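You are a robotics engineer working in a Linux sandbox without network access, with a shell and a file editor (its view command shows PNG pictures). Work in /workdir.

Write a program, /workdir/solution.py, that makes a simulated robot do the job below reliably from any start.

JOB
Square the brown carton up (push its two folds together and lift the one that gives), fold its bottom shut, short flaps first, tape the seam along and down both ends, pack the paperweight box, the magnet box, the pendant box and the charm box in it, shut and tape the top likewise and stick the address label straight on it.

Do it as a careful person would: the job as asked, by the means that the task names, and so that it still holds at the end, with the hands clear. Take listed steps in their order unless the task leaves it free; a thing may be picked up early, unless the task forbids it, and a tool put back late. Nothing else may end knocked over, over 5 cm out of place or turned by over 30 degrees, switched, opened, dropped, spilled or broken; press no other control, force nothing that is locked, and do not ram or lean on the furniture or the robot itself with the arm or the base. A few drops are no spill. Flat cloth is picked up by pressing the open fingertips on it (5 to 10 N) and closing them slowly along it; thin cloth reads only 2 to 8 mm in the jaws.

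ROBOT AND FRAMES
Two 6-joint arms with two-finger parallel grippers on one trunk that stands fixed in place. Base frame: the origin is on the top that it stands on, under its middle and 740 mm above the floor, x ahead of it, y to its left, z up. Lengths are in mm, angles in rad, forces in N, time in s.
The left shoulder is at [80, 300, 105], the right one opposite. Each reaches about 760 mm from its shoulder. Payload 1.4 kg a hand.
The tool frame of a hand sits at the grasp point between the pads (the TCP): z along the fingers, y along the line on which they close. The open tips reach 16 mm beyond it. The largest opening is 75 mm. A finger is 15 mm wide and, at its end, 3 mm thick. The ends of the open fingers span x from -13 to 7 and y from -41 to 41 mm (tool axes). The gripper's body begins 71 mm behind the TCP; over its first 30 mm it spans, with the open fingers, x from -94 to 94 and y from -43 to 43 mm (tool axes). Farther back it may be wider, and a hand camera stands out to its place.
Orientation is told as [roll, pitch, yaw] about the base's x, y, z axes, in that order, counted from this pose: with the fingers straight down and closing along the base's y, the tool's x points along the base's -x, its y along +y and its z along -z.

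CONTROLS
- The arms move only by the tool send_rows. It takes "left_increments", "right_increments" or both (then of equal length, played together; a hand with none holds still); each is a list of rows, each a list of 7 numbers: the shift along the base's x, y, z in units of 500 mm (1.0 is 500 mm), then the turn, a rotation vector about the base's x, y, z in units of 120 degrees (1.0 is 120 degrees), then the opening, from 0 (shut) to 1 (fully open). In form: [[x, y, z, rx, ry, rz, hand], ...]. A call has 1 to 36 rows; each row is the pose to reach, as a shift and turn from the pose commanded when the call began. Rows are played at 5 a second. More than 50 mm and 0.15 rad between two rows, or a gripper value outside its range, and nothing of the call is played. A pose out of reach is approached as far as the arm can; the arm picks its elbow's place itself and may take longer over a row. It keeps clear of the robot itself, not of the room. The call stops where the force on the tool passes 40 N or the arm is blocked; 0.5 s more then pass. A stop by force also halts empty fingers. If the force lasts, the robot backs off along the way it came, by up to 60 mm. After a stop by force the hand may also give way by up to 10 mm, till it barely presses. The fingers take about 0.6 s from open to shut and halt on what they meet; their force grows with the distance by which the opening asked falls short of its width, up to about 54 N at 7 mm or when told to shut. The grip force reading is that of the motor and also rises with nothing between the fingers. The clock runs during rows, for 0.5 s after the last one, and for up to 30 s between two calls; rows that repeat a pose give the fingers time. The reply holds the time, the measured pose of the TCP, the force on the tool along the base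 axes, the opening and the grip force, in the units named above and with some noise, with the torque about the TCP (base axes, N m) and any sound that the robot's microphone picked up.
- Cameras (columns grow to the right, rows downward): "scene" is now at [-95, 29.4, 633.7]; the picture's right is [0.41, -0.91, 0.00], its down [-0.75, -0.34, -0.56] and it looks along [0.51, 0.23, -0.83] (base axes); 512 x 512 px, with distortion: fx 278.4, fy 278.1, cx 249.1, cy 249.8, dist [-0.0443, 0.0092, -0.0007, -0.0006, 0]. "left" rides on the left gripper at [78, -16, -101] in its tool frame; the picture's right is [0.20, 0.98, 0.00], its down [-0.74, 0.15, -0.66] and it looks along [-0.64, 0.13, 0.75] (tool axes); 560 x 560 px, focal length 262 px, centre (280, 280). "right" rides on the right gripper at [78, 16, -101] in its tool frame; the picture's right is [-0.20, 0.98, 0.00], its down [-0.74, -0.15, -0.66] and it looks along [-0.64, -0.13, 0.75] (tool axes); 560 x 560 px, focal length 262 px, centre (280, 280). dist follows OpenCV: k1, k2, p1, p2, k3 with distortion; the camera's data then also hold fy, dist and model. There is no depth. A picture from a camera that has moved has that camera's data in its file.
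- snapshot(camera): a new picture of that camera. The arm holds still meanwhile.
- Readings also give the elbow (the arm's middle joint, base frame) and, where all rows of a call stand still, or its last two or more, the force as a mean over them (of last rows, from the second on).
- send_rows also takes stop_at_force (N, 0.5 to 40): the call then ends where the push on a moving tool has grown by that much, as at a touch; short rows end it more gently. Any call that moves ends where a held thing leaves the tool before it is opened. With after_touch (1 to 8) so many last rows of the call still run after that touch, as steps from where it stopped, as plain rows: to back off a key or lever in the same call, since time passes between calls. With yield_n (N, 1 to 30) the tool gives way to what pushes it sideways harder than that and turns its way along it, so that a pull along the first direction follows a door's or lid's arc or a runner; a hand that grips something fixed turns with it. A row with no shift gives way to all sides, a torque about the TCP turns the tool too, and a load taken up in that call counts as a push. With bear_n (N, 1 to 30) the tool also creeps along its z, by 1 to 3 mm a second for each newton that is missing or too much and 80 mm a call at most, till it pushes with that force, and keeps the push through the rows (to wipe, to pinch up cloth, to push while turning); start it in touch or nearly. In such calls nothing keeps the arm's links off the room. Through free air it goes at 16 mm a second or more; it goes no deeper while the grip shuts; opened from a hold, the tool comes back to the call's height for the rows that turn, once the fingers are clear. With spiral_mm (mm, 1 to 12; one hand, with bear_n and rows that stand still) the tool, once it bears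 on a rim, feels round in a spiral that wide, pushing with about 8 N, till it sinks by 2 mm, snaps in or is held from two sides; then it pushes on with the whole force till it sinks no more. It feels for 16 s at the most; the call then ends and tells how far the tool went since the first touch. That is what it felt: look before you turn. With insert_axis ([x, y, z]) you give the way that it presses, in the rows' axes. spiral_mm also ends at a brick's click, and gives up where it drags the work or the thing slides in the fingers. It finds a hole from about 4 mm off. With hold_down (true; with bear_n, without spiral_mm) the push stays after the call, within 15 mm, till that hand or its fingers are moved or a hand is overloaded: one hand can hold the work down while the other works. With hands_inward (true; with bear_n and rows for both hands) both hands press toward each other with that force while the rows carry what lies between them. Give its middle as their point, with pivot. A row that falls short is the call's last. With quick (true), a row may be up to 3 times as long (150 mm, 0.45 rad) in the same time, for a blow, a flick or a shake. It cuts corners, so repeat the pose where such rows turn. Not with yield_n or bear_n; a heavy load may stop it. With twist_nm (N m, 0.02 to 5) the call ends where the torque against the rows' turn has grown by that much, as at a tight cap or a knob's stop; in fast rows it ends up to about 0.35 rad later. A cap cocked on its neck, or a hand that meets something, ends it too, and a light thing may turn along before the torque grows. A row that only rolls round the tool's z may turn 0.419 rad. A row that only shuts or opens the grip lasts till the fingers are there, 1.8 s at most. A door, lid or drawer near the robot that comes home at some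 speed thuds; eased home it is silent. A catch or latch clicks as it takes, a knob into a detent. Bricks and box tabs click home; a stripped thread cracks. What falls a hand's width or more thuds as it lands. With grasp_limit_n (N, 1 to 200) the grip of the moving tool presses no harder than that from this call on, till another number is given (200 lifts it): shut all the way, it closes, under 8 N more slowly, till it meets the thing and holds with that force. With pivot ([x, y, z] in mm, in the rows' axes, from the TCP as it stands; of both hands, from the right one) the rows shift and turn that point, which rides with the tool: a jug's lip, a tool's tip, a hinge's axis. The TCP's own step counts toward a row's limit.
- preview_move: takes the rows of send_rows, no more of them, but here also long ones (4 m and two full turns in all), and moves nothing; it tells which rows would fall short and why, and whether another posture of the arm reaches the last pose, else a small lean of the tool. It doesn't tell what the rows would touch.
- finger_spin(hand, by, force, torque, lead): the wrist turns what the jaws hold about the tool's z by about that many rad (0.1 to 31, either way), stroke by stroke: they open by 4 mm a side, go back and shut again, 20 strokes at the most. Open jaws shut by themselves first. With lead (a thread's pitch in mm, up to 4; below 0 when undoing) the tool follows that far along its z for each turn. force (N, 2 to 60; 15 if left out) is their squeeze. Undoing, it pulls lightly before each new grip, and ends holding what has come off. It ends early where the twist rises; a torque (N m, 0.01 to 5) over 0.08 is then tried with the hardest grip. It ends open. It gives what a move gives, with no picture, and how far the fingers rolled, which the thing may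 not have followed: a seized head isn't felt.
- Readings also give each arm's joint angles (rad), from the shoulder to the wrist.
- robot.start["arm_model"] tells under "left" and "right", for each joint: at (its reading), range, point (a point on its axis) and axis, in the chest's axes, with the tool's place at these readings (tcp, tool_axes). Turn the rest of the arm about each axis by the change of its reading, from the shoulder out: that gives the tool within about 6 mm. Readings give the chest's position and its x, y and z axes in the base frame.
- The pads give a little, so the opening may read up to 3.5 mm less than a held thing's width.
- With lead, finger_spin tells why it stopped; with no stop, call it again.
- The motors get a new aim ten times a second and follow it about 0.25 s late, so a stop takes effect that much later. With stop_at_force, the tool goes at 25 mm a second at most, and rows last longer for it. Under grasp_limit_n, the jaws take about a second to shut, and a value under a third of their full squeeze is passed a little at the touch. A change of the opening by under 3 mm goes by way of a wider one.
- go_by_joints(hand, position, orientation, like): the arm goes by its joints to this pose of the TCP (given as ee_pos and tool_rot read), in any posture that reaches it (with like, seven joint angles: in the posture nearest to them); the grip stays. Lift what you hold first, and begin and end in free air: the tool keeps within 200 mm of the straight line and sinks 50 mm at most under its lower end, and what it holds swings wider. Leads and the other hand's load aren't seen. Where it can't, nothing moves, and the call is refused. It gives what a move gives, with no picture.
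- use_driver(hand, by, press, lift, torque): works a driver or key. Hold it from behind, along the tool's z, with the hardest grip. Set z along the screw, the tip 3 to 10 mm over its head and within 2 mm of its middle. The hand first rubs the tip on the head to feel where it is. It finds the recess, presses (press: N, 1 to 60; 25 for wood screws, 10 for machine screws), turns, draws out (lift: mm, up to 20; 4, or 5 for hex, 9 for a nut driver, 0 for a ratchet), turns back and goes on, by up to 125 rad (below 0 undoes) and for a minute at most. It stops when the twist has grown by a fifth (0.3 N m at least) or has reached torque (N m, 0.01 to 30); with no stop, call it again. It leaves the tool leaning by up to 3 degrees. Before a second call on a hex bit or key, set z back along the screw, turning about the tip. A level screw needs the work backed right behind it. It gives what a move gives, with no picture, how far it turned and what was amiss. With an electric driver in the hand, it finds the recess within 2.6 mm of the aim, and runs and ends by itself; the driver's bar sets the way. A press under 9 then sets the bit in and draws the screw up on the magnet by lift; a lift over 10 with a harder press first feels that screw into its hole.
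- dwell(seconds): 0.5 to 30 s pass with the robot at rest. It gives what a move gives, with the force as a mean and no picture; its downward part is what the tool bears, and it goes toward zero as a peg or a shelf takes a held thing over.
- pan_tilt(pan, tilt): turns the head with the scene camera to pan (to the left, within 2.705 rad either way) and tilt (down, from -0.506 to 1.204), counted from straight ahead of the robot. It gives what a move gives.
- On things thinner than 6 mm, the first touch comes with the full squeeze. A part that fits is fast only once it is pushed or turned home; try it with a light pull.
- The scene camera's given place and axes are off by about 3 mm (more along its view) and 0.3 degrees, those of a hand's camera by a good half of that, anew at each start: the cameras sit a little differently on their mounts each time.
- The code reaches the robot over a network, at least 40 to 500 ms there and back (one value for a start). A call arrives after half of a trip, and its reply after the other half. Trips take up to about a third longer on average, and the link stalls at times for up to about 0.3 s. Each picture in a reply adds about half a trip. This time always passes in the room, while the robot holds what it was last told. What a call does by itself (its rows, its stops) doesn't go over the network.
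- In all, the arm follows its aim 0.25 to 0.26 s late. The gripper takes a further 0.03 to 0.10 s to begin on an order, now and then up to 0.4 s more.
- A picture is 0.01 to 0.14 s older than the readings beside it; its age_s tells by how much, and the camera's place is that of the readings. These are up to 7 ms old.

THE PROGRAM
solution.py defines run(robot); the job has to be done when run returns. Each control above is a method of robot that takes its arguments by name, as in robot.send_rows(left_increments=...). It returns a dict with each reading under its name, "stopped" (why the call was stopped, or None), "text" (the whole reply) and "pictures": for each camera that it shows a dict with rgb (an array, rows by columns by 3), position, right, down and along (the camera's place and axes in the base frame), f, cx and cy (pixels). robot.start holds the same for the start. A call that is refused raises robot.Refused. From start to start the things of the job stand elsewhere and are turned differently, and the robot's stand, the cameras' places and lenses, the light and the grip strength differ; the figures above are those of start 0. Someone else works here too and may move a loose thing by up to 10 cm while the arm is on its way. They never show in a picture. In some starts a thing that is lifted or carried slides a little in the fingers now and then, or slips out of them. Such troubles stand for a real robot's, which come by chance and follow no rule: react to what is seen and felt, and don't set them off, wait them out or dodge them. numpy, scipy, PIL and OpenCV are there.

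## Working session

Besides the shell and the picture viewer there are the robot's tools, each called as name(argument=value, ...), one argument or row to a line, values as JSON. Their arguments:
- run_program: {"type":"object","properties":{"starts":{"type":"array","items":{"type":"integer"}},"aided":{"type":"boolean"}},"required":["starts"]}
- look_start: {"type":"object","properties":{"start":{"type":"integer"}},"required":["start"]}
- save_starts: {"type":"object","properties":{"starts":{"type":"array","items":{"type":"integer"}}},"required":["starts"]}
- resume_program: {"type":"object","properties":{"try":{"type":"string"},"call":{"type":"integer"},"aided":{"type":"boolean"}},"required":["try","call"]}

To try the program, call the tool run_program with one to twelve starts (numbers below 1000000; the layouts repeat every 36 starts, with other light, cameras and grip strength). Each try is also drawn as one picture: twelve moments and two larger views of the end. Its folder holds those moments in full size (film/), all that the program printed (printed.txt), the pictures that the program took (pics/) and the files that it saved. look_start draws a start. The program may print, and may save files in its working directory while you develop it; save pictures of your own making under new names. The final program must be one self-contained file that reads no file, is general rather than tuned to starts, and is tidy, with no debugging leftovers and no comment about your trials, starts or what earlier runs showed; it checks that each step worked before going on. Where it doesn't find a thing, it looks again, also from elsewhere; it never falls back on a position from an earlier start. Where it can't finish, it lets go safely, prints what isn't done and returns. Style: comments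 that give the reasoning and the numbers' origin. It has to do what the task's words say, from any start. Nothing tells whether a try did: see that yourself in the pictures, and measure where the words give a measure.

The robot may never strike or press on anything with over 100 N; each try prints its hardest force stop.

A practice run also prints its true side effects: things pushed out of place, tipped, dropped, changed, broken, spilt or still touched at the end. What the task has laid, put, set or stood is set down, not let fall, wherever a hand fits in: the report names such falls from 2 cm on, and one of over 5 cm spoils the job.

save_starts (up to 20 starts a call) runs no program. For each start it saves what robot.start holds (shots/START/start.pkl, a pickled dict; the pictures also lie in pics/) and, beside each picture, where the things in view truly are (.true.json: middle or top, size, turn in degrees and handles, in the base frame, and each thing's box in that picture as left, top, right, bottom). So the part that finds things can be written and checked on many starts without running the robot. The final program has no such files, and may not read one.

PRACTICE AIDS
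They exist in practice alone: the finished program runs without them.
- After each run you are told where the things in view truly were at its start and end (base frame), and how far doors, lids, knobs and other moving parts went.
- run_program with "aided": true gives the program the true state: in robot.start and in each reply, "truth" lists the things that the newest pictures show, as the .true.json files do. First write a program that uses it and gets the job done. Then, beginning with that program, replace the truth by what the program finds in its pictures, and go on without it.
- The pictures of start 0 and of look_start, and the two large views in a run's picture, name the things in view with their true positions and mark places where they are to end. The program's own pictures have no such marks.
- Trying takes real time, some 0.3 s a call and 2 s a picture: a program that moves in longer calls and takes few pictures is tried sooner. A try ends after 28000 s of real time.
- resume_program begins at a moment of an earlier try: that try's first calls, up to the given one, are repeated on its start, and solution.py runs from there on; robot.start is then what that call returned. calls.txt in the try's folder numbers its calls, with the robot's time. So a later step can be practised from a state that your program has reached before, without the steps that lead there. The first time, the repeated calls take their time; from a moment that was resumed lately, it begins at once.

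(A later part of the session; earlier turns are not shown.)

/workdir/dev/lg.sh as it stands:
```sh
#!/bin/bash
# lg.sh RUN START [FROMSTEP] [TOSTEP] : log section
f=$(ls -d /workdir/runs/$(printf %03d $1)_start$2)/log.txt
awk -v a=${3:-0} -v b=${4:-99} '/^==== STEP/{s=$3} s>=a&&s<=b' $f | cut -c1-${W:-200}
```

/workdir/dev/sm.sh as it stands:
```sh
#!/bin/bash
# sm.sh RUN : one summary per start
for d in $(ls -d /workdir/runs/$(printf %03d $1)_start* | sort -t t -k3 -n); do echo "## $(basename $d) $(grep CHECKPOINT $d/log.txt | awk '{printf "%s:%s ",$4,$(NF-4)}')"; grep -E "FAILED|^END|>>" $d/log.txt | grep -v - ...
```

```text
truly, at the start (base frame, mm): paperweight box middle [116.0, -616.0, 28.0], turned 23.0 degrees; brown carton inside top [319.0, -189.0, 74.0], turned 176.0 degrees; magnet box middle [210.0, -582.0, 28.0], turned 15.0 degrees; pendant box middle [82.0, -523.0, 28.0], turned 18.0 degrees; charm box middle [175.0, -488.0, 28.0], turned 26.0 degrees; address label middle [331.0, 150.0, 75.0], turned 105.0 degrees; brown carton left top flap middle [340.0, -318.0, 8.0], turned to 0.0 degrees (shut 90.0, open 0.0); brown carton left wall middle [346.0, -236.0, 8.0], turned to 2.0 degrees (shut 90.0, open 0.0); brown carton front top flap middle [310.0, -320.0, 2.0], turned to 0.0 degrees (shut 90.0, open 0.0); brown carton left bottom flap middle [351.0, -154.0, 8.0], turned to 0.0 degrees (shut 90.0, open 0.0); label feeder middle [306.0, 143.0, 38.0], turned 105.0 degrees; brown carton front bottom flap middle [321.0, -148.0, 2.0], turned to 0.0 degrees (shut 90.0, open 0.0); brown carton back top flap middle [171.0, -311.0, 11.0], turned to 0.0 degrees (shut 90.0, open 0.0); brown carton back wall middle [176.0, -225.0, 11.0], turned to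 178.0 degrees (shut 90.0, open 0.0); brown carton back bottom flap middle [182.0, -139.0, 11.0], turned to 0.0 degrees (shut 90.0, open 0.0); red tape gun middle [219.0, -23.0, 29.0], turned 174.0 degrees
truly, at the end (base frame, mm): brown carton middle [374.0, -84.0, 52.0], turned -120.0 degrees; paperweight box middle [301.0, 2.0, 27.0], turned 61.0 degrees; magnet box middle [275.0, -49.0, 26.0], turned 61.0 degrees; pendant box middle [368.0, -30.0, 27.0], turned -118.0 degrees; charm box middle [341.0, -81.0, 26.0], turned -119.0 degrees; address label middle [331.0, 150.0, 75.0], turned 105.0 degrees; brown carton right top flap middle [271.0, -118.0, 73.0], turned to 137.6 degrees (shut 90.0, open 0.0); brown carton left top flap middle [344.0, 6.0, 97.0], turned to 93.8 degrees (shut 90.0, open 0.0); brown carton right wall middle [260.0, -140.0, 52.0], turned to 87.4 degrees (shut 90.0, open 0.0); brown carton left wall middle [360.0, 38.0, 52.0], turned to 87.4 degrees (shut 90.0, open 0.0); brown carton back top flap middle [245.0, -18.0, 139.0], turned to -1.0 degrees (shut 90.0, open 0.0); brown carton back wall middle [246.0, -18.0, 52.0], turned to 92.6 degrees (shut 90.0, open 0.0); brown carton front bottom flap middle [343.0, -66.0, 2.0], turned to 90.1 degrees (shut 90.0, open 0.0); brown carton back bottom flap middle [277.0, -36.0, 2.0], turned to 90.0 degrees (shut 90.0, open 0.0); brown carton front top flap middle [373.0, -84.0, 139.0], turned to 0.9 degrees (shut 90.0, open 0.0); brown carton left bottom flap middle [344.0, 6.0, 5.0], turned to 89.7 degrees (shut 90.0, open 0.0)
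truly, parts that move: brown carton left top flap turns from 90 (shut) to 0 (open) degrees: 0 at the start, -1.5 to 128.9 on the way, 93.8 at the end; brown carton left wall turns from 90 (shut) to 0 (open) degrees: 2 at the start, 2 to 135 on the way, 87.4 at the end; brown carton front top flap turns from 90 (shut) to 0 (open) degrees: 0 at the start, -0.1 to 2.7 on the way, 0.9 at the end; brown carton left bottom flap turns from 90 (shut) to 0 (open) degrees: 0 at the start, 0 to 157.8 on the way, 89.7 at the end; brown carton front bottom flap turns from 90 (shut) to 0 (open) degrees: 0 at the start, -0.1 to 90.4 on the way, 90.1 at the end; brown carton back top flap turns from 90 (shut) to 0 (open) degrees: 0 at the start, -1 to 2.9 on the way, -1 at the end; brown carton back wall turns from 90 (shut) to 0 (open) degrees: 178 at the start, 45 to 178 on the way, 92.6 at the end; brown carton back bottom flap turns from 90 (shut) to 0 (open) degrees: 0 at the start, -0.3 to 90.4 on the way, 90 at the end

start 16: the program ran to its end; ended at 531 s after 394 calls; force stops 0; side effects: none; picture: runs/088_start16/film.png
truly, at the start (base frame, mm): paperweight box middle [281.0, -750.0, 28.0], turned 52.0 degrees; brown carton inside top [302.0, -388.0, 74.0], turned 87.0 degrees; magnet box middle [347.0, -674.0, 28.0], turned 44.0 degrees; pendant box middle [205.0, -684.0, 28.0], turned 47.0 degrees; charm box middle [271.0, -608.0, 28.0], turned 55.0 degrees; address label middle [308.0, 125.0, 75.0], turned 90.0 degrees; brown carton back bottom flap middle [350.0, -250.0, 11.0], turned to 0.0 degrees (shut 90.0, open 0.0); brown carton front bottom flap middle [343.0, -390.0, 2.0], turned to 0.0 degrees (shut 90.0, open 0.0);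 brown carton left bottom flap middle [338.0, -420.0, 8.0], turned to 0.0 degrees (shut 90.0, open 0.0); brown carton back wall middle [264.0, -246.0, 11.0], turned to 178.0 degrees (shut 90.0, open 0.0); brown carton left wall middle [256.0, -416.0, 8.0], turned to 2.0 degrees (shut 90.0, open 0.0); label feeder middle [282.0, 125.0, 38.0], turned 90.0 degrees; brown carton back top flap middle [178.0, -242.0, 11.0], turned to 0.0 degrees (shut 90.0, open 0.0); brown carton front top flap middle [171.0, -381.0, 2.0], turned to 0.0 degrees (shut 90.0, open 0.0); brown carton left top flap middle [173.0, -412.0, 8.0], turned to 0.0 degrees (shut 90.0, open 0.0); red tape gun middle [242.0, -15.0, 29.0], turned 180.0 degrees
truly, at the end (base frame, mm): paperweight box middle [281.0, -750.0, 28.0], turned 52.0 degrees; magnet box middle [347.0, -674.0, 28.0], turned 44.0 degrees; charm box middle [271.0, -608.0, 28.0], turned 55.0 degrees; address label middle [308.0, 125.0, 75.0], turned 90.0 degrees; red tape gun middle [321.0, 315.0, 29.0], turned -160.0 degrees; brown carton left top flap middle [204.0, -160.0, 73.0], turned to 1.1 degrees (shut 90.0, open 0.0); label feeder middle [282.0, 125.0, 38.0], turned 90.0 degrees; goods board middle [276.0, -679.0, 4.0], turned 49.0 degrees; brown carton back wall middle [270.0, -39.0, 144.0], turned to 98.0 degrees (shut 90.0, open 0.0); brown carton right bottom flap middle [338.0, 64.0, 73.0], turned to 1.4 degrees (shut 90.0, open 0.0); brown carton back top flap middle [184.0, -51.0, 144.0], turned to 0.5 degrees (shut 90.0, open 0.0); brown carton back bottom flap middle [355.0, -26.0, 144.0], turned to 0.0 degrees (shut 90.0, open 0.0); brown carton right top flap middle [175.0, 41.0, 73.0], turned to -0.0 degrees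 (shut 90.0, open 0.0); brown carton front top flap middle [187.0, -70.0, 2.0], turned to 0.6 degrees (shut 90.0, open 0.0)
truly, parts that move: brown carton back bottom flap turns from 90 (shut) to 0 (open) degrees: 0 at the start, 0 to 0 on the way, 0 at the end; brown carton front bottom flap turns from 90 (shut) to 0 (open) degrees: 0 at the start, -0.1 to 1.2 on the way, 1.2 at the end; brown carton left bottom flap turns from 90 (shut) to 0 (open) degrees: 0 at the start, 0 to 0.5 on the way, 0.4 at the end; brown carton back wall turns from 90 (shut) to 0 (open) degrees: 178 at the start, 45 to 178 on the way, 98 at the end; brown carton left wall turns from 90 (shut) to 0 (open) degrees: 2 at the start, 2 to 135 on the way, 82 at the end; brown carton back top flap turns from 90 (shut) to 0 (open) degrees: 0 at the start, 0 to 0.6 on the way, 0.5 at the end; brown carton front top flap turns from 90 (shut) to 0 (open) degrees: 0 at the start, 0 to 0.6 on the way, 0.6 at the end; brown carton left top flap turns from 90 (shut) to 0 (open) degrees: 0 at the start, 0 to 5.9 on the way, 1.1 at the end

start 19: the program ran to its end; ended at 640 s after 366 calls; force stops 0; side effects: order goods was pushed out of place; order carton left top is still touched; order carton right top is still touched; picture: runs/088_start19/film.png
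truly, at the start (base frame, mm): paperweight box middle [323.0, -124.0, 28.0], turned 159.0 degrees; brown carton inside top [284.0, 143.0, 74.0], turned 101.0 degrees; magnet box middle [232.0, -84.0, 28.0], turned 151.0 degrees; pendant box middle [283.0, -216.0, 28.0], turned 154.0 degrees; charm box middle [191.0, -175.0, 28.0], turned 162.0 degrees; address label middle [242.0, 586.0, 75.0], turned 76.0 degrees; brown carton back bottom flap middle [297.0, 288.0, 11.0], turned to 0.0 degrees (shut 90.0, open 0.0); brown carton front bottom flap middle [324.0, 151.0, 2.0], turned to 0.0 degrees (shut 90.0, open 0.0); brown carton back wall middle [212.0, 271.0, 11.0], turned to 178.0 degrees (shut 90.0, open 0.0); brown carton left bottom flap middle [327.0, 121.0, 8.0], turned to 0.0 degrees (shut 90.0, open 0.0); goods board middle [257.0, -150.0, 4.0], turned 156.0 degrees; red tape gun middle [214.0, 436.0, 29.0], turned -178.0 degrees; brown carton left wall middle [246.0, 104.0, 8.0], turned to 2.0 degrees (shut 90.0, open 0.0); brown carton back top flap middle [128.0, 254.0, 11.0], turned to 0.0 degrees (shut 90.0, open 0.0); brown carton front top flap middle [155.0, 117.0, 2.0], turned to 0.0 degrees (shut 90.0, open 0.0); brown carton left top flap middle [165.0, 88.0, 8.0], turned to 0.0 degrees (shut 90.0, open 0.0)
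truly, at the end (base frame, mm): brown carton middle [352.0, -28.0, 52.0], turned -109.0 degrees; paperweight box middle [266.0, 50.0, 27.0], turned 70.0 degrees; magnet box middle [245.0, -7.0, 26.0], turned 159.0 degrees; pendant box middle [333.0, 28.0, 27.0], turned -17.0 degrees; charm box middle [316.0, -30.0, 26.0], turned -18.0 degrees; address label middle [242.0, 586.0, 75.0], turned 76.0 degrees; brown carton left top flap middle [306.0, 54.0, 104.0], turned to 82.8 degrees (shut 90.0, open 0.0); brown carton right top flap middle [257.0, -82.0, 72.0], turned to 138.8 degrees (shut 90.0, open 0.0); brown carton right wall middle [250.0, -104.0, 52.0], turned to 87.3 degrees (shut 90.0, open 0.0); brown carton left wall middle [315.0, 88.0, 52.0], turned to 87.3 degrees (shut 90.0, open 0.0); brown carton front bottom flap middle [318.0, -17.0, 2.0], turned to 90.1 degrees (shut 90.0, open 0.0); brown carton back bottom flap middle [248.0, 1.0, 2.0], turned to 90.0 degrees (shut 90.0, open 0.0); brown carton back wall middle [214.0, 12.0, 52.0], turned to 92.7 degrees (shut 90.0, open 0.0); brown carton back top flap middle [214.0, 12.0, 139.0], turned to 0.4 degrees (shut 90.0, open 0.0); brown carton front top flap middle [351.0, -28.0, 139.0], turned to 0.5 degrees (shut 90.0, open 0.0); brown carton left bottom flap middle [305.0, 54.0, 6.0], turned to 89.7 degrees (shut 90.0, open 0.0)
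truly, parts that move: brown carton back bottom flap turns from 90 (shut) to 0 (open) degrees: 0 at the start, -0.4 to 90.3 on the way, 90 at the end; brown carton front bottom flap turns from 90 (shut) to 0 (open) degrees: 0 at the start, 0 to 90.4 on the way, 90.1 at the end; brown carton back wall turns from 90 (shut) to 0 (open) degrees: 178 at the start, 45 to 178 on the way, 92.7 at the end; brown carton left bottom flap turns from 90 (shut) to 0 (open) degrees: 0 at the start, 0 to 161.1 on the way, 89.7 at the end; brown carton left wall turns from 90 (shut) to 0 (open) degrees: 2 at the start, 2 to 135 on the way, 87.3 at the end; brown carton back top flap turns from 90 (shut) to 0 (open) degrees: 0 at the start, -0.4 to 1.6 on the way, 0.4 at the end; brown carton front top flap turns from 90 (shut) to 0 (open) degrees: 0 at the start, -0.1 to 1.9 on the way, 0.5 at the end; brown carton left top flap turns from 90 (shut) to 0 (open) degrees: 0 at the start, -1.6 to 130.3 on the way, 82.8 at the end

start 28: the program ran to its end; ended at 374 s after 270 calls; force stops 0; side effects: order goods was pushed out of place; picture: runs/088_start28/film.png
truly, at the start (base frame, mm): paperweight box middle [199.0, -18.0, 28.0], turned -87.0 degrees; brown carton inside top [235.0, 188.0, 74.0], turned 103.0 degrees; magnet box middle [199.0, -118.0, 28.0], turned -95.0 degrees; pendant box middle [299.0, -18.0, 28.0], turned -92.0 degrees; charm box middle [299.0, -118.0, 28.0], turned -84.0 degrees; address label middle [230.0, 631.0, 75.0], turned 58.0 degrees; brown carton back bottom flap middle [245.0, 334.0, 11.0], turned to 0.0 degrees (shut 90.0, open 0.0); brown carton front bottom flap middle [276.0, 198.0, 2.0], turned to 0.0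 degrees (shut 90.0, open 0.0); brown carton left bottom flap middle [279.0, 167.0, 8.0], turned to 0.0 degrees (shut 90.0, open 0.0); brown carton back wall middle [161.0, 315.0, 11.0], turned to 178.0 degrees (shut 90.0, open 0.0); brown carton left wall middle [199.0, 149.0, 8.0], turned to 2.0 degrees (shut 90.0, open 0.0); goods board middle [249.0, -68.0, 4.0], turned -90.0 degrees; red tape gun middle [152.0, 472.0, 29.0], turned 177.0 degrees; brown carton back top flap middle [77.0, 295.0, 11.0], turned to 0.0 degrees (shut 90.0, open 0.0); brown carton front top flap middle [108.0, 159.0, 2.0], turned to 0.0 degrees (shut 90.0, open 0.0); brown carton left top flap middle [118.0, 131.0, 8.0], turned to 0.0 degrees (shut 90.0, open 0.0)
truly, at the end (base frame, mm): brown carton middle [309.0, -83.0, 122.0], turned 12.0 degrees; paperweight box middle [230.0, -290.0, 28.0], turned -88.0 degrees; brown carton inside top [293.0, -13.0, 166.0], turned 12.0 degrees; magnet box middle [229.0, -390.0, 28.0], turned -96.0 degrees; pendant box middle [330.0, -291.0, 28.0], turned -93.0 degrees; charm box middle [329.0, -391.0, 28.0], turned -85.0 degrees; address label middle [230.0, 631.0, 75.0], turned 58.0 degrees; goods board middle [279.0, -341.0, 4.0], turned -91.0 degrees; red tape gun middle [152.0, 472.0, 29.0], turned 177.0 degrees; label feeder middle [208.0, 645.0, 38.0], turned 58.0 degrees; brown carton front bottom flap middle [308.0, -79.0, 208.0], turned to 6.6 degrees (shut 90.0, open 0.0); brown carton back bottom flap middle [283.0, 52.0, 207.0], turned to 9.8 degrees (shut 90.0, open 0.0); brown carton back wall middle [281.0, 58.0, 122.0], turned to 91.5 degrees (shut 90.0, open 0.0); brown carton front top flap middle [308.0, -82.0, 35.0], turned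 to 1.5 degrees (shut 90.0, open 0.0); brown carton left bottom flap middle [230.0, -28.0, 174.0], turned to 80.0 degrees (shut 90.0, open 0.0); brown carton left wall middle [195.0, -34.0, 122.0], turned to 88.5 degrees (shut 90.0, open 0.0)
truly, parts that move: brown carton back bottom flap turns from 90 (shut) to 0 (open) degrees: 0 at the start, -2.4 to 23.9 on the way, 9.8 at the end; brown carton front bottom flap turns from 90 (shut) to 0 (open) degrees: 0 at the start, -2.8 to 20.2 on the way, 6.6 at the end; brown carton left bottom flap turns from 90 (shut) to 0 (open) degrees: 0 at the start, 0 to 152.4 on the way, 80 at the end; brown carton back wall turns from 90 (shut) to 0 (open) degrees: 178 at the start, 45 to 178 on the way, 91.5 at the end; brown carton left wall turns from 90 (shut) to 0 (open) degrees: 2 at the start, 2 to 135 on the way, 88.5 at the end; brown carton back top flap turns from 90 (shut) to 0 (open) degrees: 0 at the start, -1.4 to 0.4 on the way, -0.2 at the end; brown carton front top flap turns from 90 (shut) to 0 (open) degrees: 0 at the start, -0.6 to 2.7 on the way, 1.5 at the end; brown carton left top flap turns from 90 (shut) to 0 (open) degrees: 0 at the start, -0.3 to 6.4 on the way, 1.4 at the end

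start 32: the program ran to its end; ended at 592 s after 359 calls; force stops 0; side effects: order carton left top is still touched; order carton right top is still touched; picture: runs/088_start32/film.png
truly, at the start (base frame, mm): paperweight box middle [263.0, -734.0, 28.0], turned 23.0 degrees; brown carton inside top [273.0, -322.0, 74.0], turned 129.0 degrees; magnet box middle [357.0, -700.0, 28.0], turned 15.0 degrees; pendant box middle [229.0, -640.0, 28.0], turned 18.0 degrees; charm box middle [323.0, -606.0, 28.0], turned 26.0 degrees; address label middle [324.0, 153.0, 75.0], turned 90.0 degrees; brown carton left bottom flap middle [321.0, -322.0, 8.0], turned to 0.0 degrees (shut 90.0, open 0.0); brown carton front bottom flap middle [305.0, -296.0, 2.0], turned to 0.0 degrees (shut 90.0, open 0.0); label feeder middle [298.0, 153.0, 38.0], turned 90.0 degrees; brown carton left wall middle [257.0, -373.0, 8.0], turned to 2.0 degrees (shut 90.0, open 0.0); brown carton back bottom flap middle [218.0, -187.0, 11.0], turned to 0.0 degrees (shut 90.0, open 0.0); brown carton left top flap middle [192.0, -425.0, 8.0], turned to 0.0 degrees (shut 90.0, open 0.0); brown carton back wall middle [150.0, -241.0, 11.0], turned to 178.0 degrees (shut 90.0, open 0.0); brown carton front top flap middle [170.0, -404.0, 2.0], turned to 0.0 degrees (shut 90.0, open 0.0); red tape gun middle [254.0, -20.0, 29.0], turned -175.0 degrees; brown carton back top flap middle [83.0, -295.0, 11.0], turned to 0.0 degrees (shut 90.0, open 0.0)
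truly, at the end (base frame, mm): brown carton middle [369.0, -49.0, 52.0], turned -111.0 degrees; paperweight box middle [282.0, 28.0, 27.0], turned 160.0 degrees; magnet box middle [264.0, -26.0, 26.0], turned 161.0 degrees; pendant box middle [358.0, 7.0, 27.0], turned -20.0 degrees; charm box middle [335.0, -47.0, 26.0], turned -21.0 degrees; address label middle [324.0, 153.0, 75.0], turned 90.0 degrees; brown carton left top flap middle [325.0, 36.0, 94.0], turned to 98.9 degrees (shut 90.0, open 0.0); brown carton right top flap middle [271.0, -102.0, 70.0], turned to 144.8 degrees (shut 90.0, open 0.0); brown carton right wall middle [265.0, -121.0, 52.0], turned to 88.1 degrees (shut 90.0, open 0.0); brown carton left wall middle [337.0, 69.0, 52.0], turned to 88.1 degrees (shut 90.0, open 0.0); brown carton front bottom flap middle [335.0, -37.0, 2.0], turned to 90.1 degrees (shut 90.0, open 0.0); brown carton back bottom flap middle [266.0, -15.0, 2.0], turned to 90.0 degrees (shut 90.0, open 0.0); brown carton back top flap middle [233.0, -3.0, 139.0], turned to 1.0 degrees (shut 90.0, open 0.0); brown carton back wall middle [233.0, -3.0, 52.0], turned to 91.9 degrees (shut 90.0, open 0.0); brown carton front top flap middle [368.0, -49.0, 139.0], turned to 0.6 degrees (shut 90.0, open 0.0); brown carton left bottom flap middle [325.0, 35.0, 6.0], turned to 89.7 degrees (shut 90.0, open 0.0)
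truly, parts that move: brown carton left bottom flap turns from 90 (shut) to 0 (open) degrees: 0 at the start, 0 to 161.7 on the way, 89.7 at the end; brown carton front bottom flap turns from 90 (shut) to 0 (open) degrees: 0 at the start, 0 to 90.4 on the way, 90.1 at the end; brown carton left wall turns from 90 (shut) to 0 (open) degrees: 2 at the start, 2 to 135 on the way, 88.1 at the end; brown carton back bottom flap turns from 90 (shut) to 0 (open) degrees: 0 at the start, -0.4 to 90.3 on the way, 90 at the end; brown carton left top flap turns from 90 (shut) to 0 (open) degrees: 0 at the start, -1.5 to 128.6 on the way, 98.9 at the end; brown carton back wall turns from 90 (shut) to 0 (open) degrees: 178 at the start, 45 to 178 on the way, 91.9 at the end; brown carton front top flap turns from 90 (shut) to 0 (open) degrees: 0 at the start, -0.2 to 2.3 on the way, 0.6 at the end; brown carton back top flap turns from 90 (shut) to 0 (open) degrees: 0 at the start, -0.1 to 1.7 on the way, 1 at the end

start 34: the program ran to its end; ended at 905 s after 530 calls; force stops 0; side effects: none; picture: runs/088_start34/film.png
truly, at the start (base frame, mm): brown carton middle [246.0, 304.0, 2.0], turned 173.0 degrees; paperweight box middle [281.0, -56.0, 28.0], turned -156.0 degrees; brown carton inside top [252.0, 348.0, 74.0], turned 173.0 degrees; magnet box middle [187.0, -91.0, 28.0], turned -164.0 degrees; pendant box middle [316.0, -149.0, 28.0], turned -161.0 degrees; charm box middle [222.0, -184.0, 28.0], turned -153.0 degrees; address label middle [231.0, 680.0, 75.0], turned 75.0 degrees; brown carton left wall middle [276.0, 300.0, 8.0], turned to 2.0 degrees (shut 90.0, open 0.0); brown carton left bottom flap middle [286.0, 381.0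, 8.0], turned to 0.0 degrees (shut 90.0, open 0.0); brown carton left top flap middle [265.0, 218.0, 8.0], turned to 0.0 degrees (shut 90.0, open 0.0); brown carton front bottom flap middle [257.0, 389.0, 2.0], turned to 0.0 degrees (shut 90.0, open 0.0); brown carton front top flap middle [235.0, 218.0, 2.0], turned to 0.0 degrees (shut 90.0, open 0.0); goods board middle [252.0, -120.0, 4.0], turned -159.0 degrees; red tape gun middle [212.0, 504.0, 29.0], turned 179.0 degrees; brown carton back wall middle [107.0, 322.0, 11.0], turned to 178.0 degrees (shut 90.0, open 0.0); brown carton back bottom flap middle [118.0, 407.0, 11.0], turned to 0.0 degrees (shut 90.0, open 0.0)
truly, at the end (base frame, mm): brown carton middle [310.0, 56.0, 52.0], turned -171.0 degrees; address label middle [290.0, 120.0, 105.0], turned -79.0 degrees; red tape gun middle [214.0, 506.0, 29.0], turned 179.0 degrees; brown carton back top flap middle [288.0, 162.0, 103.0], turned to 90.1 degrees (shut 90.0, open 0.0); brown carton back wall middle [282.0, 197.0, 52.0], turned to 92.8 degrees (shut 90.0, open 0.0); brown carton right top flap middle [231.0, 118.0, 98.0], turned to 91.4 degrees (shut 90.0, open 0.0); brown carton front top flap middle [305.0, 91.0, 103.0], turned to 90.2 degrees (shut 90.0, open 0.0); label feeder middle [206.0, 687.0, 38.0], turned 75.0 degrees; brown carton right wall middle [196.0, 111.0, 52.0], turned to 87.2 degrees (shut 90.0, open 0.0); goods board middle [255.0, -120.0, 4.0], turned -160.0 degrees
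truly, parts that move: brown carton left wall turns from 90 (shut) to 0 (open) degrees: 2 at the start, 2 to 135 on the way, 87.2 at the end; brown carton left bottom flap turns from 90 (shut) to 0 (open) degrees: 0 at the start, 0 to 161.5 on the way, 89.7 at the end; brown carton left top flap turns from 90 (shut) to 0 (open) degrees: 0 at the start, -1.5 to 130.2 on the way, 90 at the end; brown carton front bottom flap turns from 90 (shut) to 0 (open) degrees: 0 at the start, 0 to 90.4 on the way, 90 at the end; brown carton front top flap turns from 90 (shut) to 0 (open) degrees: 0 at the start, -0.1 to 90.4 on the way, 90.2 at the end; brown carton back wall turns from 90 (shut) to 0 (open) degrees: 178 at the start, 45 to 178 on the way, 92.8 at the end; brown carton back bottom flap turns from 90 (shut) to 0 (open) degrees: 0 at the start, -0.4 to 90.4 on the way, 90 at the end; brown carton back top flap turns from 90 (shut) to 0 (open) degrees: 0 at the start, -0.6 to 90.3 on the way, 90.1 at the end
```

```bash
cd /workdir; W=200 dev/sm.sh 88
```

```text
## 088_start0 1:74 2:98 3:114 4:133 5:148 6:160 7:177 8:236 9:252 10:332 11:344 12:366 13:425 14:473 
END [293. 172.  52.] a=11 ez=[ -0.  -0. 100.] th=87 bt=90 ft=90 rt=91
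## 088_start1 1:74 2:98 3:128 4:147 5:161 6:173 7:190 8:249 9:265 10:345 11:357 12:379 13:438 14:486 
  >> 318 heard: crack
END [293.  94.  52.] a=10 ez=[ -0.  -0. 100.] th=87 bt=90 ft=90 rt=91
## 088_start2 1:74 2:101 3:118 4:137 5:151 6:163 7:180 8:239 9:255 10:337 
  >> 344 right hand out of reach, approached as far as the arm can: row 8 (row 8: the arm would meet the other arm; short by 6.0 mm and 0.087 rad)
FAILED fold_short_flaps:335 move:296 play:335 Trouble: a move ended early (right hand out of reach, approached as far as the arm can: row 8 (row 8: the arm would meet the other arm; short by 6.0 mm an
  >> 348 left hand out of reach, approached as far as the arm can: row 2 (row 2: the arm would meet the other arm; short by 18.0 mm and 0.0 rad)
  >> 351 left hand out of reach, approached as far as the arm can: row 1 (row 1: the arm would meet the other arm; short by 11.0 mm and 0.0 rad)
  >> 355 left hand out of reach, approached as far as the arm can: row 1 (row 1: the arm would meet the other arm; short by 14.0 mm and 0.0 rad)
  >> 358 left hand out of reach, approached as far as the arm can: row 1 (row 1: the arm would meet the other arm; short by 14.0 mm and 0.0 rad)
  >> 361 left hand out of reach, approached as far as the arm can: row 1 (row 1: the arm would meet the other arm; short by 14.0 mm and 0.0 rad)
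END [301. -14.  52.] a=69 ez=[  0.   0. 100.] th=87 bb=90 fb=90 lt=99 rb=90 rt=139
## 088_start3 1:74 2:97 3:167 4:186 5:200 6:212 7:229 
FAILED lay_flat_carton:99 drag:12 travel:445 route:406 Trouble: the right hand has no room at [ 407. -118.   85.]
  >> 247 stopped in row 22 (left hand): the arm was blocked; the commanded pose is now the measured one
FAILED tape:199 roll_tape:139 travel:448 move:296 play:335 Trouble: a move ended early (stopped in row 22 (left hand): the arm was blocked; the commanded pose is now the measured one)
FAILED tape:199 roll_tape:127 hold_shut:112 check:25 Trouble: the flaps are not held down
FAILED tape:199 roll_tape:127 hold_shut:112 check:25 Trouble: the flaps are not held down
FAILED tape:199 roll_tape:127 hold_shut:112 check:25 Trouble: the flaps are not held down
FAILED tape:199 roll_tape:127 hold_shut:112 check:25 Trouble: the flaps are not held down
END [351. -22. 122.] a=-141 ez=[  -0.   -0. -100.] th=87 bb=53 fb=53 lb=89 rb=91
## 088_start4 1:74 
FAILED make_room:84 slide_board:51 drag:12 travel:445 route:402 command:260 Trouble: the right hand cannot reach [484. 717.  83.]
FAILED make_room:84 slide_board:51 drag:12 travel:445 route:402 command:260 Trouble: the right hand cannot reach [505. 620.  83.]
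FAILED make_room:84 slide_board:51 drag:12 travel:445 route:402 command:260 Trouble: the right hand cannot reach [495. 606.  83.]
FAILED make_room:84 slide_board:51 drag:12 travel:445 route:402 command:260 Trouble: the right hand cannot reach [507. 621.  83.]
FAILED make_room:84 slide_board:51 drag:12 travel:445 route:402 command:260 Trouble: the right hand cannot reach [504. 614.  83.]
END [227. 280.   8.] a=-90 ez=[-100.   -0.    0.] th=2 
## 088_start8 1:74 2:101 3:118 4:137 5:151 6:163 7:180 8:239 9:255 10:337 11:349 12:371 13:430 14:478 
END [294. 159.  52.] a=11 ez=[ -0.  -0. 100.] th=87 bt=90 ft=90 rt=91
## 088_start10 1:64 2:86 3:130 4:149 5:163 6:175 7:192 8:248 9:264 10:350 
  >> 322 heard: crack
  >> 357 right hand out of reach, approached as far as the arm can: row 8 (row 8: the arm would meet the other arm; short by 6.0 mm and 0.087 rad)
FAILED fold_short_flaps:335 move:296 play:335 Trouble: a move ended early (right hand out of reach, approached as far as the arm can: row 8 (row 8: the arm would meet the other arm; short by 6.0 mm an
  >> 361 left hand out of reach, approached as far as the arm can: row 2 (row 2: the arm would meet the other arm; short by 5.0 mm and 0.0 rad)
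  >> 364 left hand out of reach, approached as far as the arm can: row 1 (row 1: the arm would meet the other arm; short by 15.0 mm and 0.0 rad)
  >> 368 left hand out of reach, approached as far as the arm can: row 1 (row 1: the arm would meet the other arm; short by 15.0 mm and 0.0 rad)
  >> 371 left hand out of reach, approached as far as the arm can: row 1 (row 1: the arm would meet the other arm; short by 14.0 mm and 0.0 rad)
  >> 375 left hand out of reach, approached as far as the arm can: row 1 (row 1: the arm would meet the other arm; short by 15.0 mm and 0.0 rad)
END [310. -51.  52.] a=60 ez=[  0.   0. 100.] th=87 bb=90 fb=90 lt=94 rb=90 rt=138
## 088_start16 1:70 2:92 3:108 4:127 
FAILED stand_on_top_flaps:256 tumble:245 check:25 Trouble: the carton has slipped from the hands
FAILED stand_on_top_flaps:256 tumble:245 check:25 Trouble: the carton has slipped from the hands
FAILED stand_on_top_flaps:256 tumble:245 check:25 Trouble: the carton has slipped from the hands
FAILED stand_on_top_flaps:256 tumble:245 check:25 Trouble: the carton has slipped from the hands
FAILED stand_on_top_flaps:256 tumble:245 check:25 Trouble: the carton has slipped from the hands
END [271. -48.  73.] a=-82 ez=[-99. -14.   0.] th=82 
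## 088_start19 1:74 2:97 3:114 4:133 5:147 6:159 7:176 8:236 9:252 10:336 
  >> 343 right hand out of reach, approached as far as the arm can: row 8 (row 8: the arm would meet the other arm; short by 5.0 mm and 0.07 rad)
FAILED fold_short_flaps:335 move:296 play:335 Trouble: a move ended early (right hand out of reach, approached as far as the arm can: row 8 (row 8: the arm would meet the other arm; short by 5.0 mm an
  >> 347 left hand out of reach, approached as far as the arm can: row 1 (row 1: the arm would meet the other arm; short by 9.0 mm and 0.0 rad)
  >> 350 left hand out of reach, approached as far as the arm can: row 1 (row 1: the arm would meet the other arm; short by 6.0 mm and 0.0 rad)
  >> 352 right hand out of reach, approached as far as the arm can: row 1 (row 1: the arm would meet the other arm; short by 3.0 mm and 0.017 rad)
  >> 356 left hand out of reach, approached as far as the arm can: row 1 (row 1: the arm would meet the other arm; short by 5.0 mm and 0.0 rad)
  >> 359 left hand out of reach, approached as far as the arm can: row 1 (row 1: the arm would meet the other arm; short by 9.0 mm and 0.0 rad)
END [283.  -8.  52.] a=71 ez=[ -0.   0. 100.] th=87 bb=90 fb=90 lt=83 rb=90 rt=139
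## 088_start28 1:74 2:99 3:116 4:135 5:149 6:161 
FAILED shut:389 fold_long_flaps:378 fold:360 Trouble: a long flap jams on a short one
FAILED shut:389 fold_long_flaps:378 fold:360 Trouble: a long flap jams on a short one
FAILED shut:389 fold_long_flaps:378 fold:360 Trouble: a long flap jams on a short one
FAILED shut:389 fold_long_flaps:378 fold:360 Trouble: a long flap jams on a short one
FAILED shut:389 fold_long_flaps:378 fold:360 Trouble: a long flap jams on a short one
END [295. -12. 122.] a=-167 ez=[   0.   -0. -100.] th=88 bb=10 fb=7 lb=80
## 088_start32 1:70 2:92 3:108 4:127 5:141 6:153 7:170 8:225 9:241 10:330 
  >> 337 right hand out of reach, approached as far as the arm can: row 8 (row 8: the arm would meet the other arm; short by 3.0 mm and 0.035 rad)
FAILED fold_short_flaps:335 move:296 play:335 Trouble: a move ended early (right hand out of reach, approached as far as the arm can: row 8 (row 8: the arm would meet the other arm; short by 3.0 mm an
  >> 339 left hand out of reach, approached as far as the arm can: row 1 (row 1: the arm would meet the other arm; short by 5.0 mm and 0.017 rad)
  >> 342 left hand out of reach, approached as far as the arm can: row 2 (row 2: the arm would meet the other arm; short by 16.0 mm and 0.0 rad)
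  >> 345 left hand out of reach, approached as far as the arm can: row 1 (row 1: the arm would meet the other arm; short by 13.0 mm and 0.0 rad)
  >> 348 left hand out of reach, approached as far as the arm can: row 1 (row 1: the arm would meet the other arm; short by 15.0 mm and 0.0 rad)
  >> 351 left hand out of reach, approached as far as the arm can: row 1 (row 1: the arm would meet the other arm; short by 14.0 mm and 0.0 rad)
END [301. -26.  52.] a=69 ez=[  0.   0. 100.] th=88 bb=90 fb=90 lt=99 rb=90 rt=145
## 088_start34 1:74 2:98 3:142 4:161 5:175 6:187 7:204 8:263 9:279 10:359 11:371 12:393 13:452 14:500 
END [296. 126.  52.] a=9 ez=[ -0.  -0. 100.] th=87 bt=90 ft=90 rt=91
```

```bash
cd /workdir && for s in 1 10; do W=150 dev/lg.sh 88 $s 9 9 | grep -B7 -A8 crack; echo; done; W=150 dev/lg.sh 88 8 9 9 | grep -E "pick_up:2[12]|pack_one:24[12]"
```

```text
310 477s pick_up:12 R [365 -296 136] off[3 2 2] 1d F[-0 -1 1] g75
312 SEE pick_up:13 pendant box [ 378. -260.] -19.0 ov 0.87 | true [380.0, -258.0, 28.0] -109.0 tilt 0
313 478s pick_up:16 R [376 -268 113] off[0 -0 4] 1d F[1 0 1] g75
314 479s pick_up:17 R [378 -267  89] off[2 1 5] 1d F[1 -0 1] g75
315 480s pick_up:17 R [375 -267  86] off[1 2 2] 1d F[2 -1 2] g75
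316 481s pick_up:18 R [377 -268  37] off[3 1 3] 1d F[-0 1 1] g75
317 482s pick_up:21 R [376 -268  34] off[2 1 4] 1d F[0 0 1] g75
  >> 318 heard: crack
318 484s pick_up:22 R [377 -267  34] off[3 2 4] 1d F[2 -0 3] g47
319 486s pack_one:237 R [375 -268 117] off[-1 0 -7] 1d F[-2 -1 -3] g47
320 489s pack_one:238 R [315 -13 225] off[1 -1 0] 17d F[-3 -4 -4] g47
321 491s pack_one:239 R [325 -3 110] off[-2 -3 -0] 1d F[-3 -3 -2] g47
322 494s pack_one:240 R [339 19 43] off[1 1 5] 0d F[1 -0 1] g47
323 495s pack_one:242 R [339 18 42] off[1 0 4] 0d F[-1 -1 1] g62
324 498s pack_one:245 R [310 -23 202] off[-0 3 -3] 13d F[4 2 2] g50
325 SEE pack_one:234 carton [280. -11.] [73. -4.  1.  1.  4.] ov 0.98 | true [280. -11.  52.] a=73 ez=[  0.   0. 100.] th=87 bb=90 fb=90 lb=90 rb=90

313 555s pick_up:12 R [121 -507 138] off[2 1 4] 1d F[2 -2 2] g75
316 SEE pick_up:13 pendant box [  78. -523.] 17.0 ov 0.94 | true [82.0, -523.0, 28.0] 18.0 tilt 0
317 561s pick_up:16 R [75 -512 110] off[-1 4 1] 1d F[-1 1 -0] g75
318 562s pick_up:17 R [76 -518  88] off[0 -2 4] 1d F[-1 -0 1] g75
319 563s pick_up:17 R [76 -515  87] off[0 -1 3] 0d F[-1 -1 1] g75
320 565s pick_up:18 R [76 -516  39] off[-0 -2 5] 1d F[-1 -0 1] g75
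321 566s pick_up:21 R [77 -516  33] off[1 -2 4] 1d F[-1 0 1] g75
  >> 322 heard: crack
322 568s pick_up:22 R [77 -515  33] off[1 -2 3] 0d F[-1 1 3] g48
323 569s pack_one:237 R [78 -516 119] off[2 0 -5] 1d F[1 0 -2] g48
324 576s pack_one:238 R [338 -57 225] off[-0 -2 0] 17d F[-1 -2 -2] g48
325 578s pack_one:239 R [350 -46 114] off[-4 -1 4] 0d F[-2 -1 0] g48
326 581s pack_one:240 R [367 -31 44] off[1 -1 6] 0d F[0 0 1] g48
327 583s pack_one:242 R [367 -31 43] off[1 -2 5] 0d F[-0 -1 0] g62
328 586s pack_one:245 R [336 -66 205] off[4 3 0] 14d F[3 3 3] g50
330 SEE pack_one:234 carton [305. -49.] [64.  1.  1. -1.  3.] ov 0.99 | true [305. -48.  53.] a=64 ez=[ -0.   0. 100.] th=87 fb=90 lb=90 rb=90

276 439s pick_up:21 R [344 -404  34] off[2 -1 4] 1d F[1 1 1] g74
277 441s pick_up:22 R [344 -404  33] off[2 -1 4] 1d F[0 -0 3] g54
282 453s pack_one:242 R [251 33 42] off[0 -2 4] 0d F[1 1 2] g62
293 466s pick_up:21 R [370 -305  34] off[1 1 4] 1d F[-0 1 1] g75
294 467s pick_up:22 R [369 -306  33] off[1 1 3] 1d F[1 1 3] g51
299 479s pack_one:242 R [238 -21 42] off[1 -0 4] 0d F[-0 0 1] g62
310 493s pick_up:21 R [257 -369  33] off[2 -1 2] 0d F[-0 -1 0] g75
311 494s pick_up:22 R [257 -369  33] off[2 -1 2] 0d F[-0 -0 1] g50
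316 510s pack_one:242 R [339 18 43] off[-0 0 5] 1d F[0 0 0] g62
327 526s pick_up:21 R [278 -280  34] off[2 -1 4] 1d F[-0 0 2] g73
328 527s pick_up:22 R [278 -280  34] off[2 -1 4] 1d F[0 -1 2] g52
333 540s pack_one:242 R [324 -37 42] off[1 -0 4] 0d F[0 0 1] g62
```

```bash
cd /workdir && for s in 0 2 19; do W=190 dev/lg.sh 88 $s 10 10 | head -12; done; W=190 dev/lg.sh 88 28 5 6 | head -36
```

```text
==== STEP 10 folding the short top flaps
333 560s fold_short_flaps:328 L [324 127 155] off[3 3 2] 6d F[0 0 2] g0
334 564s fold_short_flaps:328 R [245 -127 154] off[2 -1 1] 1d F[1 -1 3] g0
335 CONFIRM carton [282.  -1.] [73. -6. -0. -1.  3.] ov 0.99 was [282.  -1.] [73. -6. -0. -1.  3.]
336 567s fold_short_flaps:330 L [297 47 97] off[0 2 7] 1d F[-0 1 4] g0 R [269 -46 91] off[2 0 0] 0d F[-3 -2 0] g0
337 568s fold_short_flaps:335 L [300 56 70] off[1 0 4] 1d F[-1 -1 3] g0
338 570s fold_short_flaps:337 L [298 47 86] off[2 2 -5] 1d F[1 -2 2] g0
339 572s fold_short_flaps:335 R [255 -86 47] off[0 2 2] 1d F[-0 1 -1] g0
340 574s fold_short_flaps:337 R [263 -52 80] off[-4 -6 -10] 3d F[2 2 2] g0
341 577s fold_short_flaps:338 L [311 101 163] off[-3 1 -1] 1d F[-3 -0 -1] g0 R [253 -98 163] off[3 3 -1] 1d F[-0 2 0] g0
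342 578s fold_short_flaps:339 L [316 148 214] off[2 -2 1] 22d F[2 -0 3] g0 R [251 -150 211] off[1 2 -3] 0d F[-0 2 -3] g0
343 SEE fold_short_flaps:342 carton [282.  -1.] [73. -1. -1. 85.  3.] ov 0.99 | true [283.  -1.  52.] a=72 ez=[ -0.   0. 100.] th=87 bb=90 fb=90 lt=68 rb=90 rt=91
==== STEP 10 folding the short top flaps
338 532s fold_short_flaps:328 L [344 113 153] off[-1 3 -0] 6d F[-1 -0 -0] g0
339 535s fold_short_flaps:328 R [255 -140 153] off[1 -3 0] 1d F[1 -1 1] g0
340 CONFIRM carton [299. -13.] [70. -7.  2. -1.  3.] ov 0.99 was [299. -13.] [70. -6.  1. -1.  3.]
341 539s fold_short_flaps:330 L [317 33 97] off[1 2 6] 1d F[1 0 5] g0 R [282 -59 91] off[-1 -1 -0] 1d F[-1 -0 2] g0
342 540s fold_short_flaps:335 L [321 42 69] off[1 0 4] 1d F[-1 -2 2] g0
343 541s fold_short_flaps:337 L [316 33 81] off[-0  2 -10] 2d F[-0 -1 0] g0
  >> 344 right hand out of reach, approached as far as the arm can: row 8 (row 8: the arm would meet the other arm; short by 6.0 mm and 0.087 rad)
FAILED fold_short_flaps:335 move:296 play:335 Trouble: a move ended early (right hand out of reach, approached as far as the arm can: row 8 (row 8: the arm would meet the other arm; short by
While folding the short top flaps: a move ended early (right hand out of reach, approached as far as the arm can: row 8 (row 8: the arm would meet the other arm; short by 6.0 mm and 0.087 ra
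346 545s  L [314 30 82] off[-2 -3 1] 1d F[-1 -1 1] g12
347 546s  R [280 -80 49] off[4 6 0] 1d F[-0 1 0] g12
==== STEP 10 folding the short top flaps
337 605s fold_short_flaps:328 L [324 122 155] off[4 4 2] 4d F[-2 1 -0] g0
338 608s fold_short_flaps:328 R [241 -134 154] off[2 -2 1] 1d F[2 1 2] g0
339 CONFIRM carton [280.  -7.] [72. -7.  0. -1.  3.] ov 0.99 was [279.  -7.] [72. -6. -0. -1.  3.]
340 612s fold_short_flaps:330 L [298 39 98] off[4 1 7] 1d F[1 0 4] g0 R [263 -54 90] off[-1 -1 -1] 1d F[-1 -2 1] g0
341 613s fold_short_flaps:335 L [299 48 69] off[1 -1 4] 1d F[-2 -1 2] g0
342 615s fold_short_flaps:337 L [295 41 85] off[1 2 -6] 2d F[-0 -2 0] g0
  >> 343 right hand out of reach, approached as far as the arm can: row 8 (row 8: the arm would meet the other arm; short by 5.0 mm and 0.07 rad)
FAILED fold_short_flaps:335 move:296 play:335 Trouble: a move ended early (right hand out of reach, approached as far as the arm can: row 8 (row 8: the arm would meet the other arm; short by
While folding the short top flaps: a move ended early (right hand out of reach, approached as far as the arm can: row 8 (row 8: the arm would meet the other arm; short by 5.0 mm and 0.07 rad
345 619s  L [294 40 86] off[-1 -1 1] 1d F[-0 -1 -0] g12
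346 621s  R [260 -75 49] off[4 6 1] 2d F[0 0 0] g12
==== STEP 5 folding the short bottom flaps
150 205s fold_short_flaps:328 L [313 105 226] off[1 4 3] 1d F[-0 0 1] g0
151 209s fold_short_flaps:328 R [299 -164 225] off[2 -3 2] 1d F[1 -2 1] g0
152 CONFIRM carton [305. -29.] [86. -0. -1.  0. -2.] ov 0.98 was [304. -29.] [86. -0. -1.  0. -2.]
153 212s fold_short_flaps:330 L [304 16 168] off[-4 -3 7] 2d F[-3 0 4] g0 R [301 -75 167] off[-1 2 6] 2d F[2 -0 6] g0
154 214s fold_short_flaps:335 L [308 61 117] off[-2 0 1] 1d F[-3 -0 -2] g0
155 216s fold_short_flaps:337 L [305 24 150] off[-2  6 -11] 4d F[4 -4 2] g0
156 219s fold_short_flaps:335 R [298 -125 118] off[-0 -4 2] 0d F[-1 -0 0] g0
157 221s fold_short_flaps:337 R [299 -84 150] off[-2 -7 -11] 3d F[1 2 2] g0
158 223s fold_short_flaps:338 L [311 77 229] off[0 1 -5] 1d F[-2 -0 -3] g0 R [299 -135 229] off[1 -0 -5] 1d F[-1 1 -2] g0
159 224s fold_short_flaps:339 L [313 126 284] off[2 -0 0] 12d F[1 -2 2] g0 R [298 -186 283] off[-0 -1 -0] 22d F[-0 2 -0] g0
160 SEE fold_short_flaps:342 carton [301. -51.] [84.  4. -1. 85. -3.] ov 0.99 | true [306. -53. 119.] a=-96 ez=[  -3.   -0. -100.] th=87 lb=80 rb=91
CHECKPOINT before step 6 folding the long bottom flaps call 161 t 225.8 cpu 24
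==== STEP 6 folding the long bottom flaps
162 230s swing:294 L [329 417 229] off[-1 -3 -1] 1d F[1 0 1] g0
163 232s swing:294 R [224 -92 260] off[-1 -2 -2] 1d F[1 -2 2] g60
164 233s swing:295 R [231 -45 220] off[1 -1 4] 1d F[1 -0 1] g60
165 235s swing:296 R [230 -45 216] off[0 -1 -0] 0d F[1 -0 0] g3
166 238s swing:299 R [275 37 216] off[-1 -2 -0] 0d F[-0 -4 0] g3
167 239s swing:300 R [275 37 216] off[-1 -2 -0] 0d F[0 -3 0] g3
168 239s swing:300 R [277 40 215] off[-1 -2 -1] 0d F[-0 -3 1] g3
169 241s swing:302 R [277 40 216] off[-1 -2 -0] 0d F[-0 -3 -2] g40
170 242s swing:303 R [233 29 260] off[-0 -1 -2] 0d F[1 -5 -6] g40
171 SEE swing:304 carton [294. -30.] [15.  4. -1. 85. -2.] ov 0.99 | true [296. -32. 122.] a=-165 ez=[  -0.   -0. -100.] th=87 lb=80 rb=91
172 245s fold_long_flaps:377 L [269 72 222] off[2 2 -2] 1d F[2 0 -0] g0
173 250s fold_long_flaps:377 R [320 -128 232] off[-2 2 8] 8d F[0 0 1] g0
174 252s fold:357 L [277 19 212] off[-9 21 9] 1d F[-6 19 9] g0 R [311 -80 220] off[9 -21 17] 4d F[3 -18 15] g0
175 254s fold:359 L [269 69 225] off[2 -2 1] 1d F[2 -2 2] g0 R [323 -132 219] off[1 0 -5] 7d F[2 1 1] g0
FAILED shut:389 fold_long_flaps:378 fold:360 Trouble: a long flap jams on a short one
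While folding the long bottom flaps: a long flap jams on a short one.
176 255s  L [268 69 225] off[-1 -0 0] 0d F[1 1 1] g12
177 256s  R [323 -133 219] off[-0 0 -0] 0d F[-0 1 -1] g12
178 259s  L [328 417 230] off[-2 -3 -0] 1d F[0 -0 -2] g12
179 262s  R [330 -417 231] off[-0 3 1] 1d F[0 -1 2] g12
181 SEE  gun [147. 467.] [178.] ov 0.88 | true [152.0, 472.0, 29.0] 177.0 tilt 0
182 SEE  label [229. 629.] [-33.] ov 0.77 | true [230.0, 631.0, 75.0] 58.0 tilt 0
```

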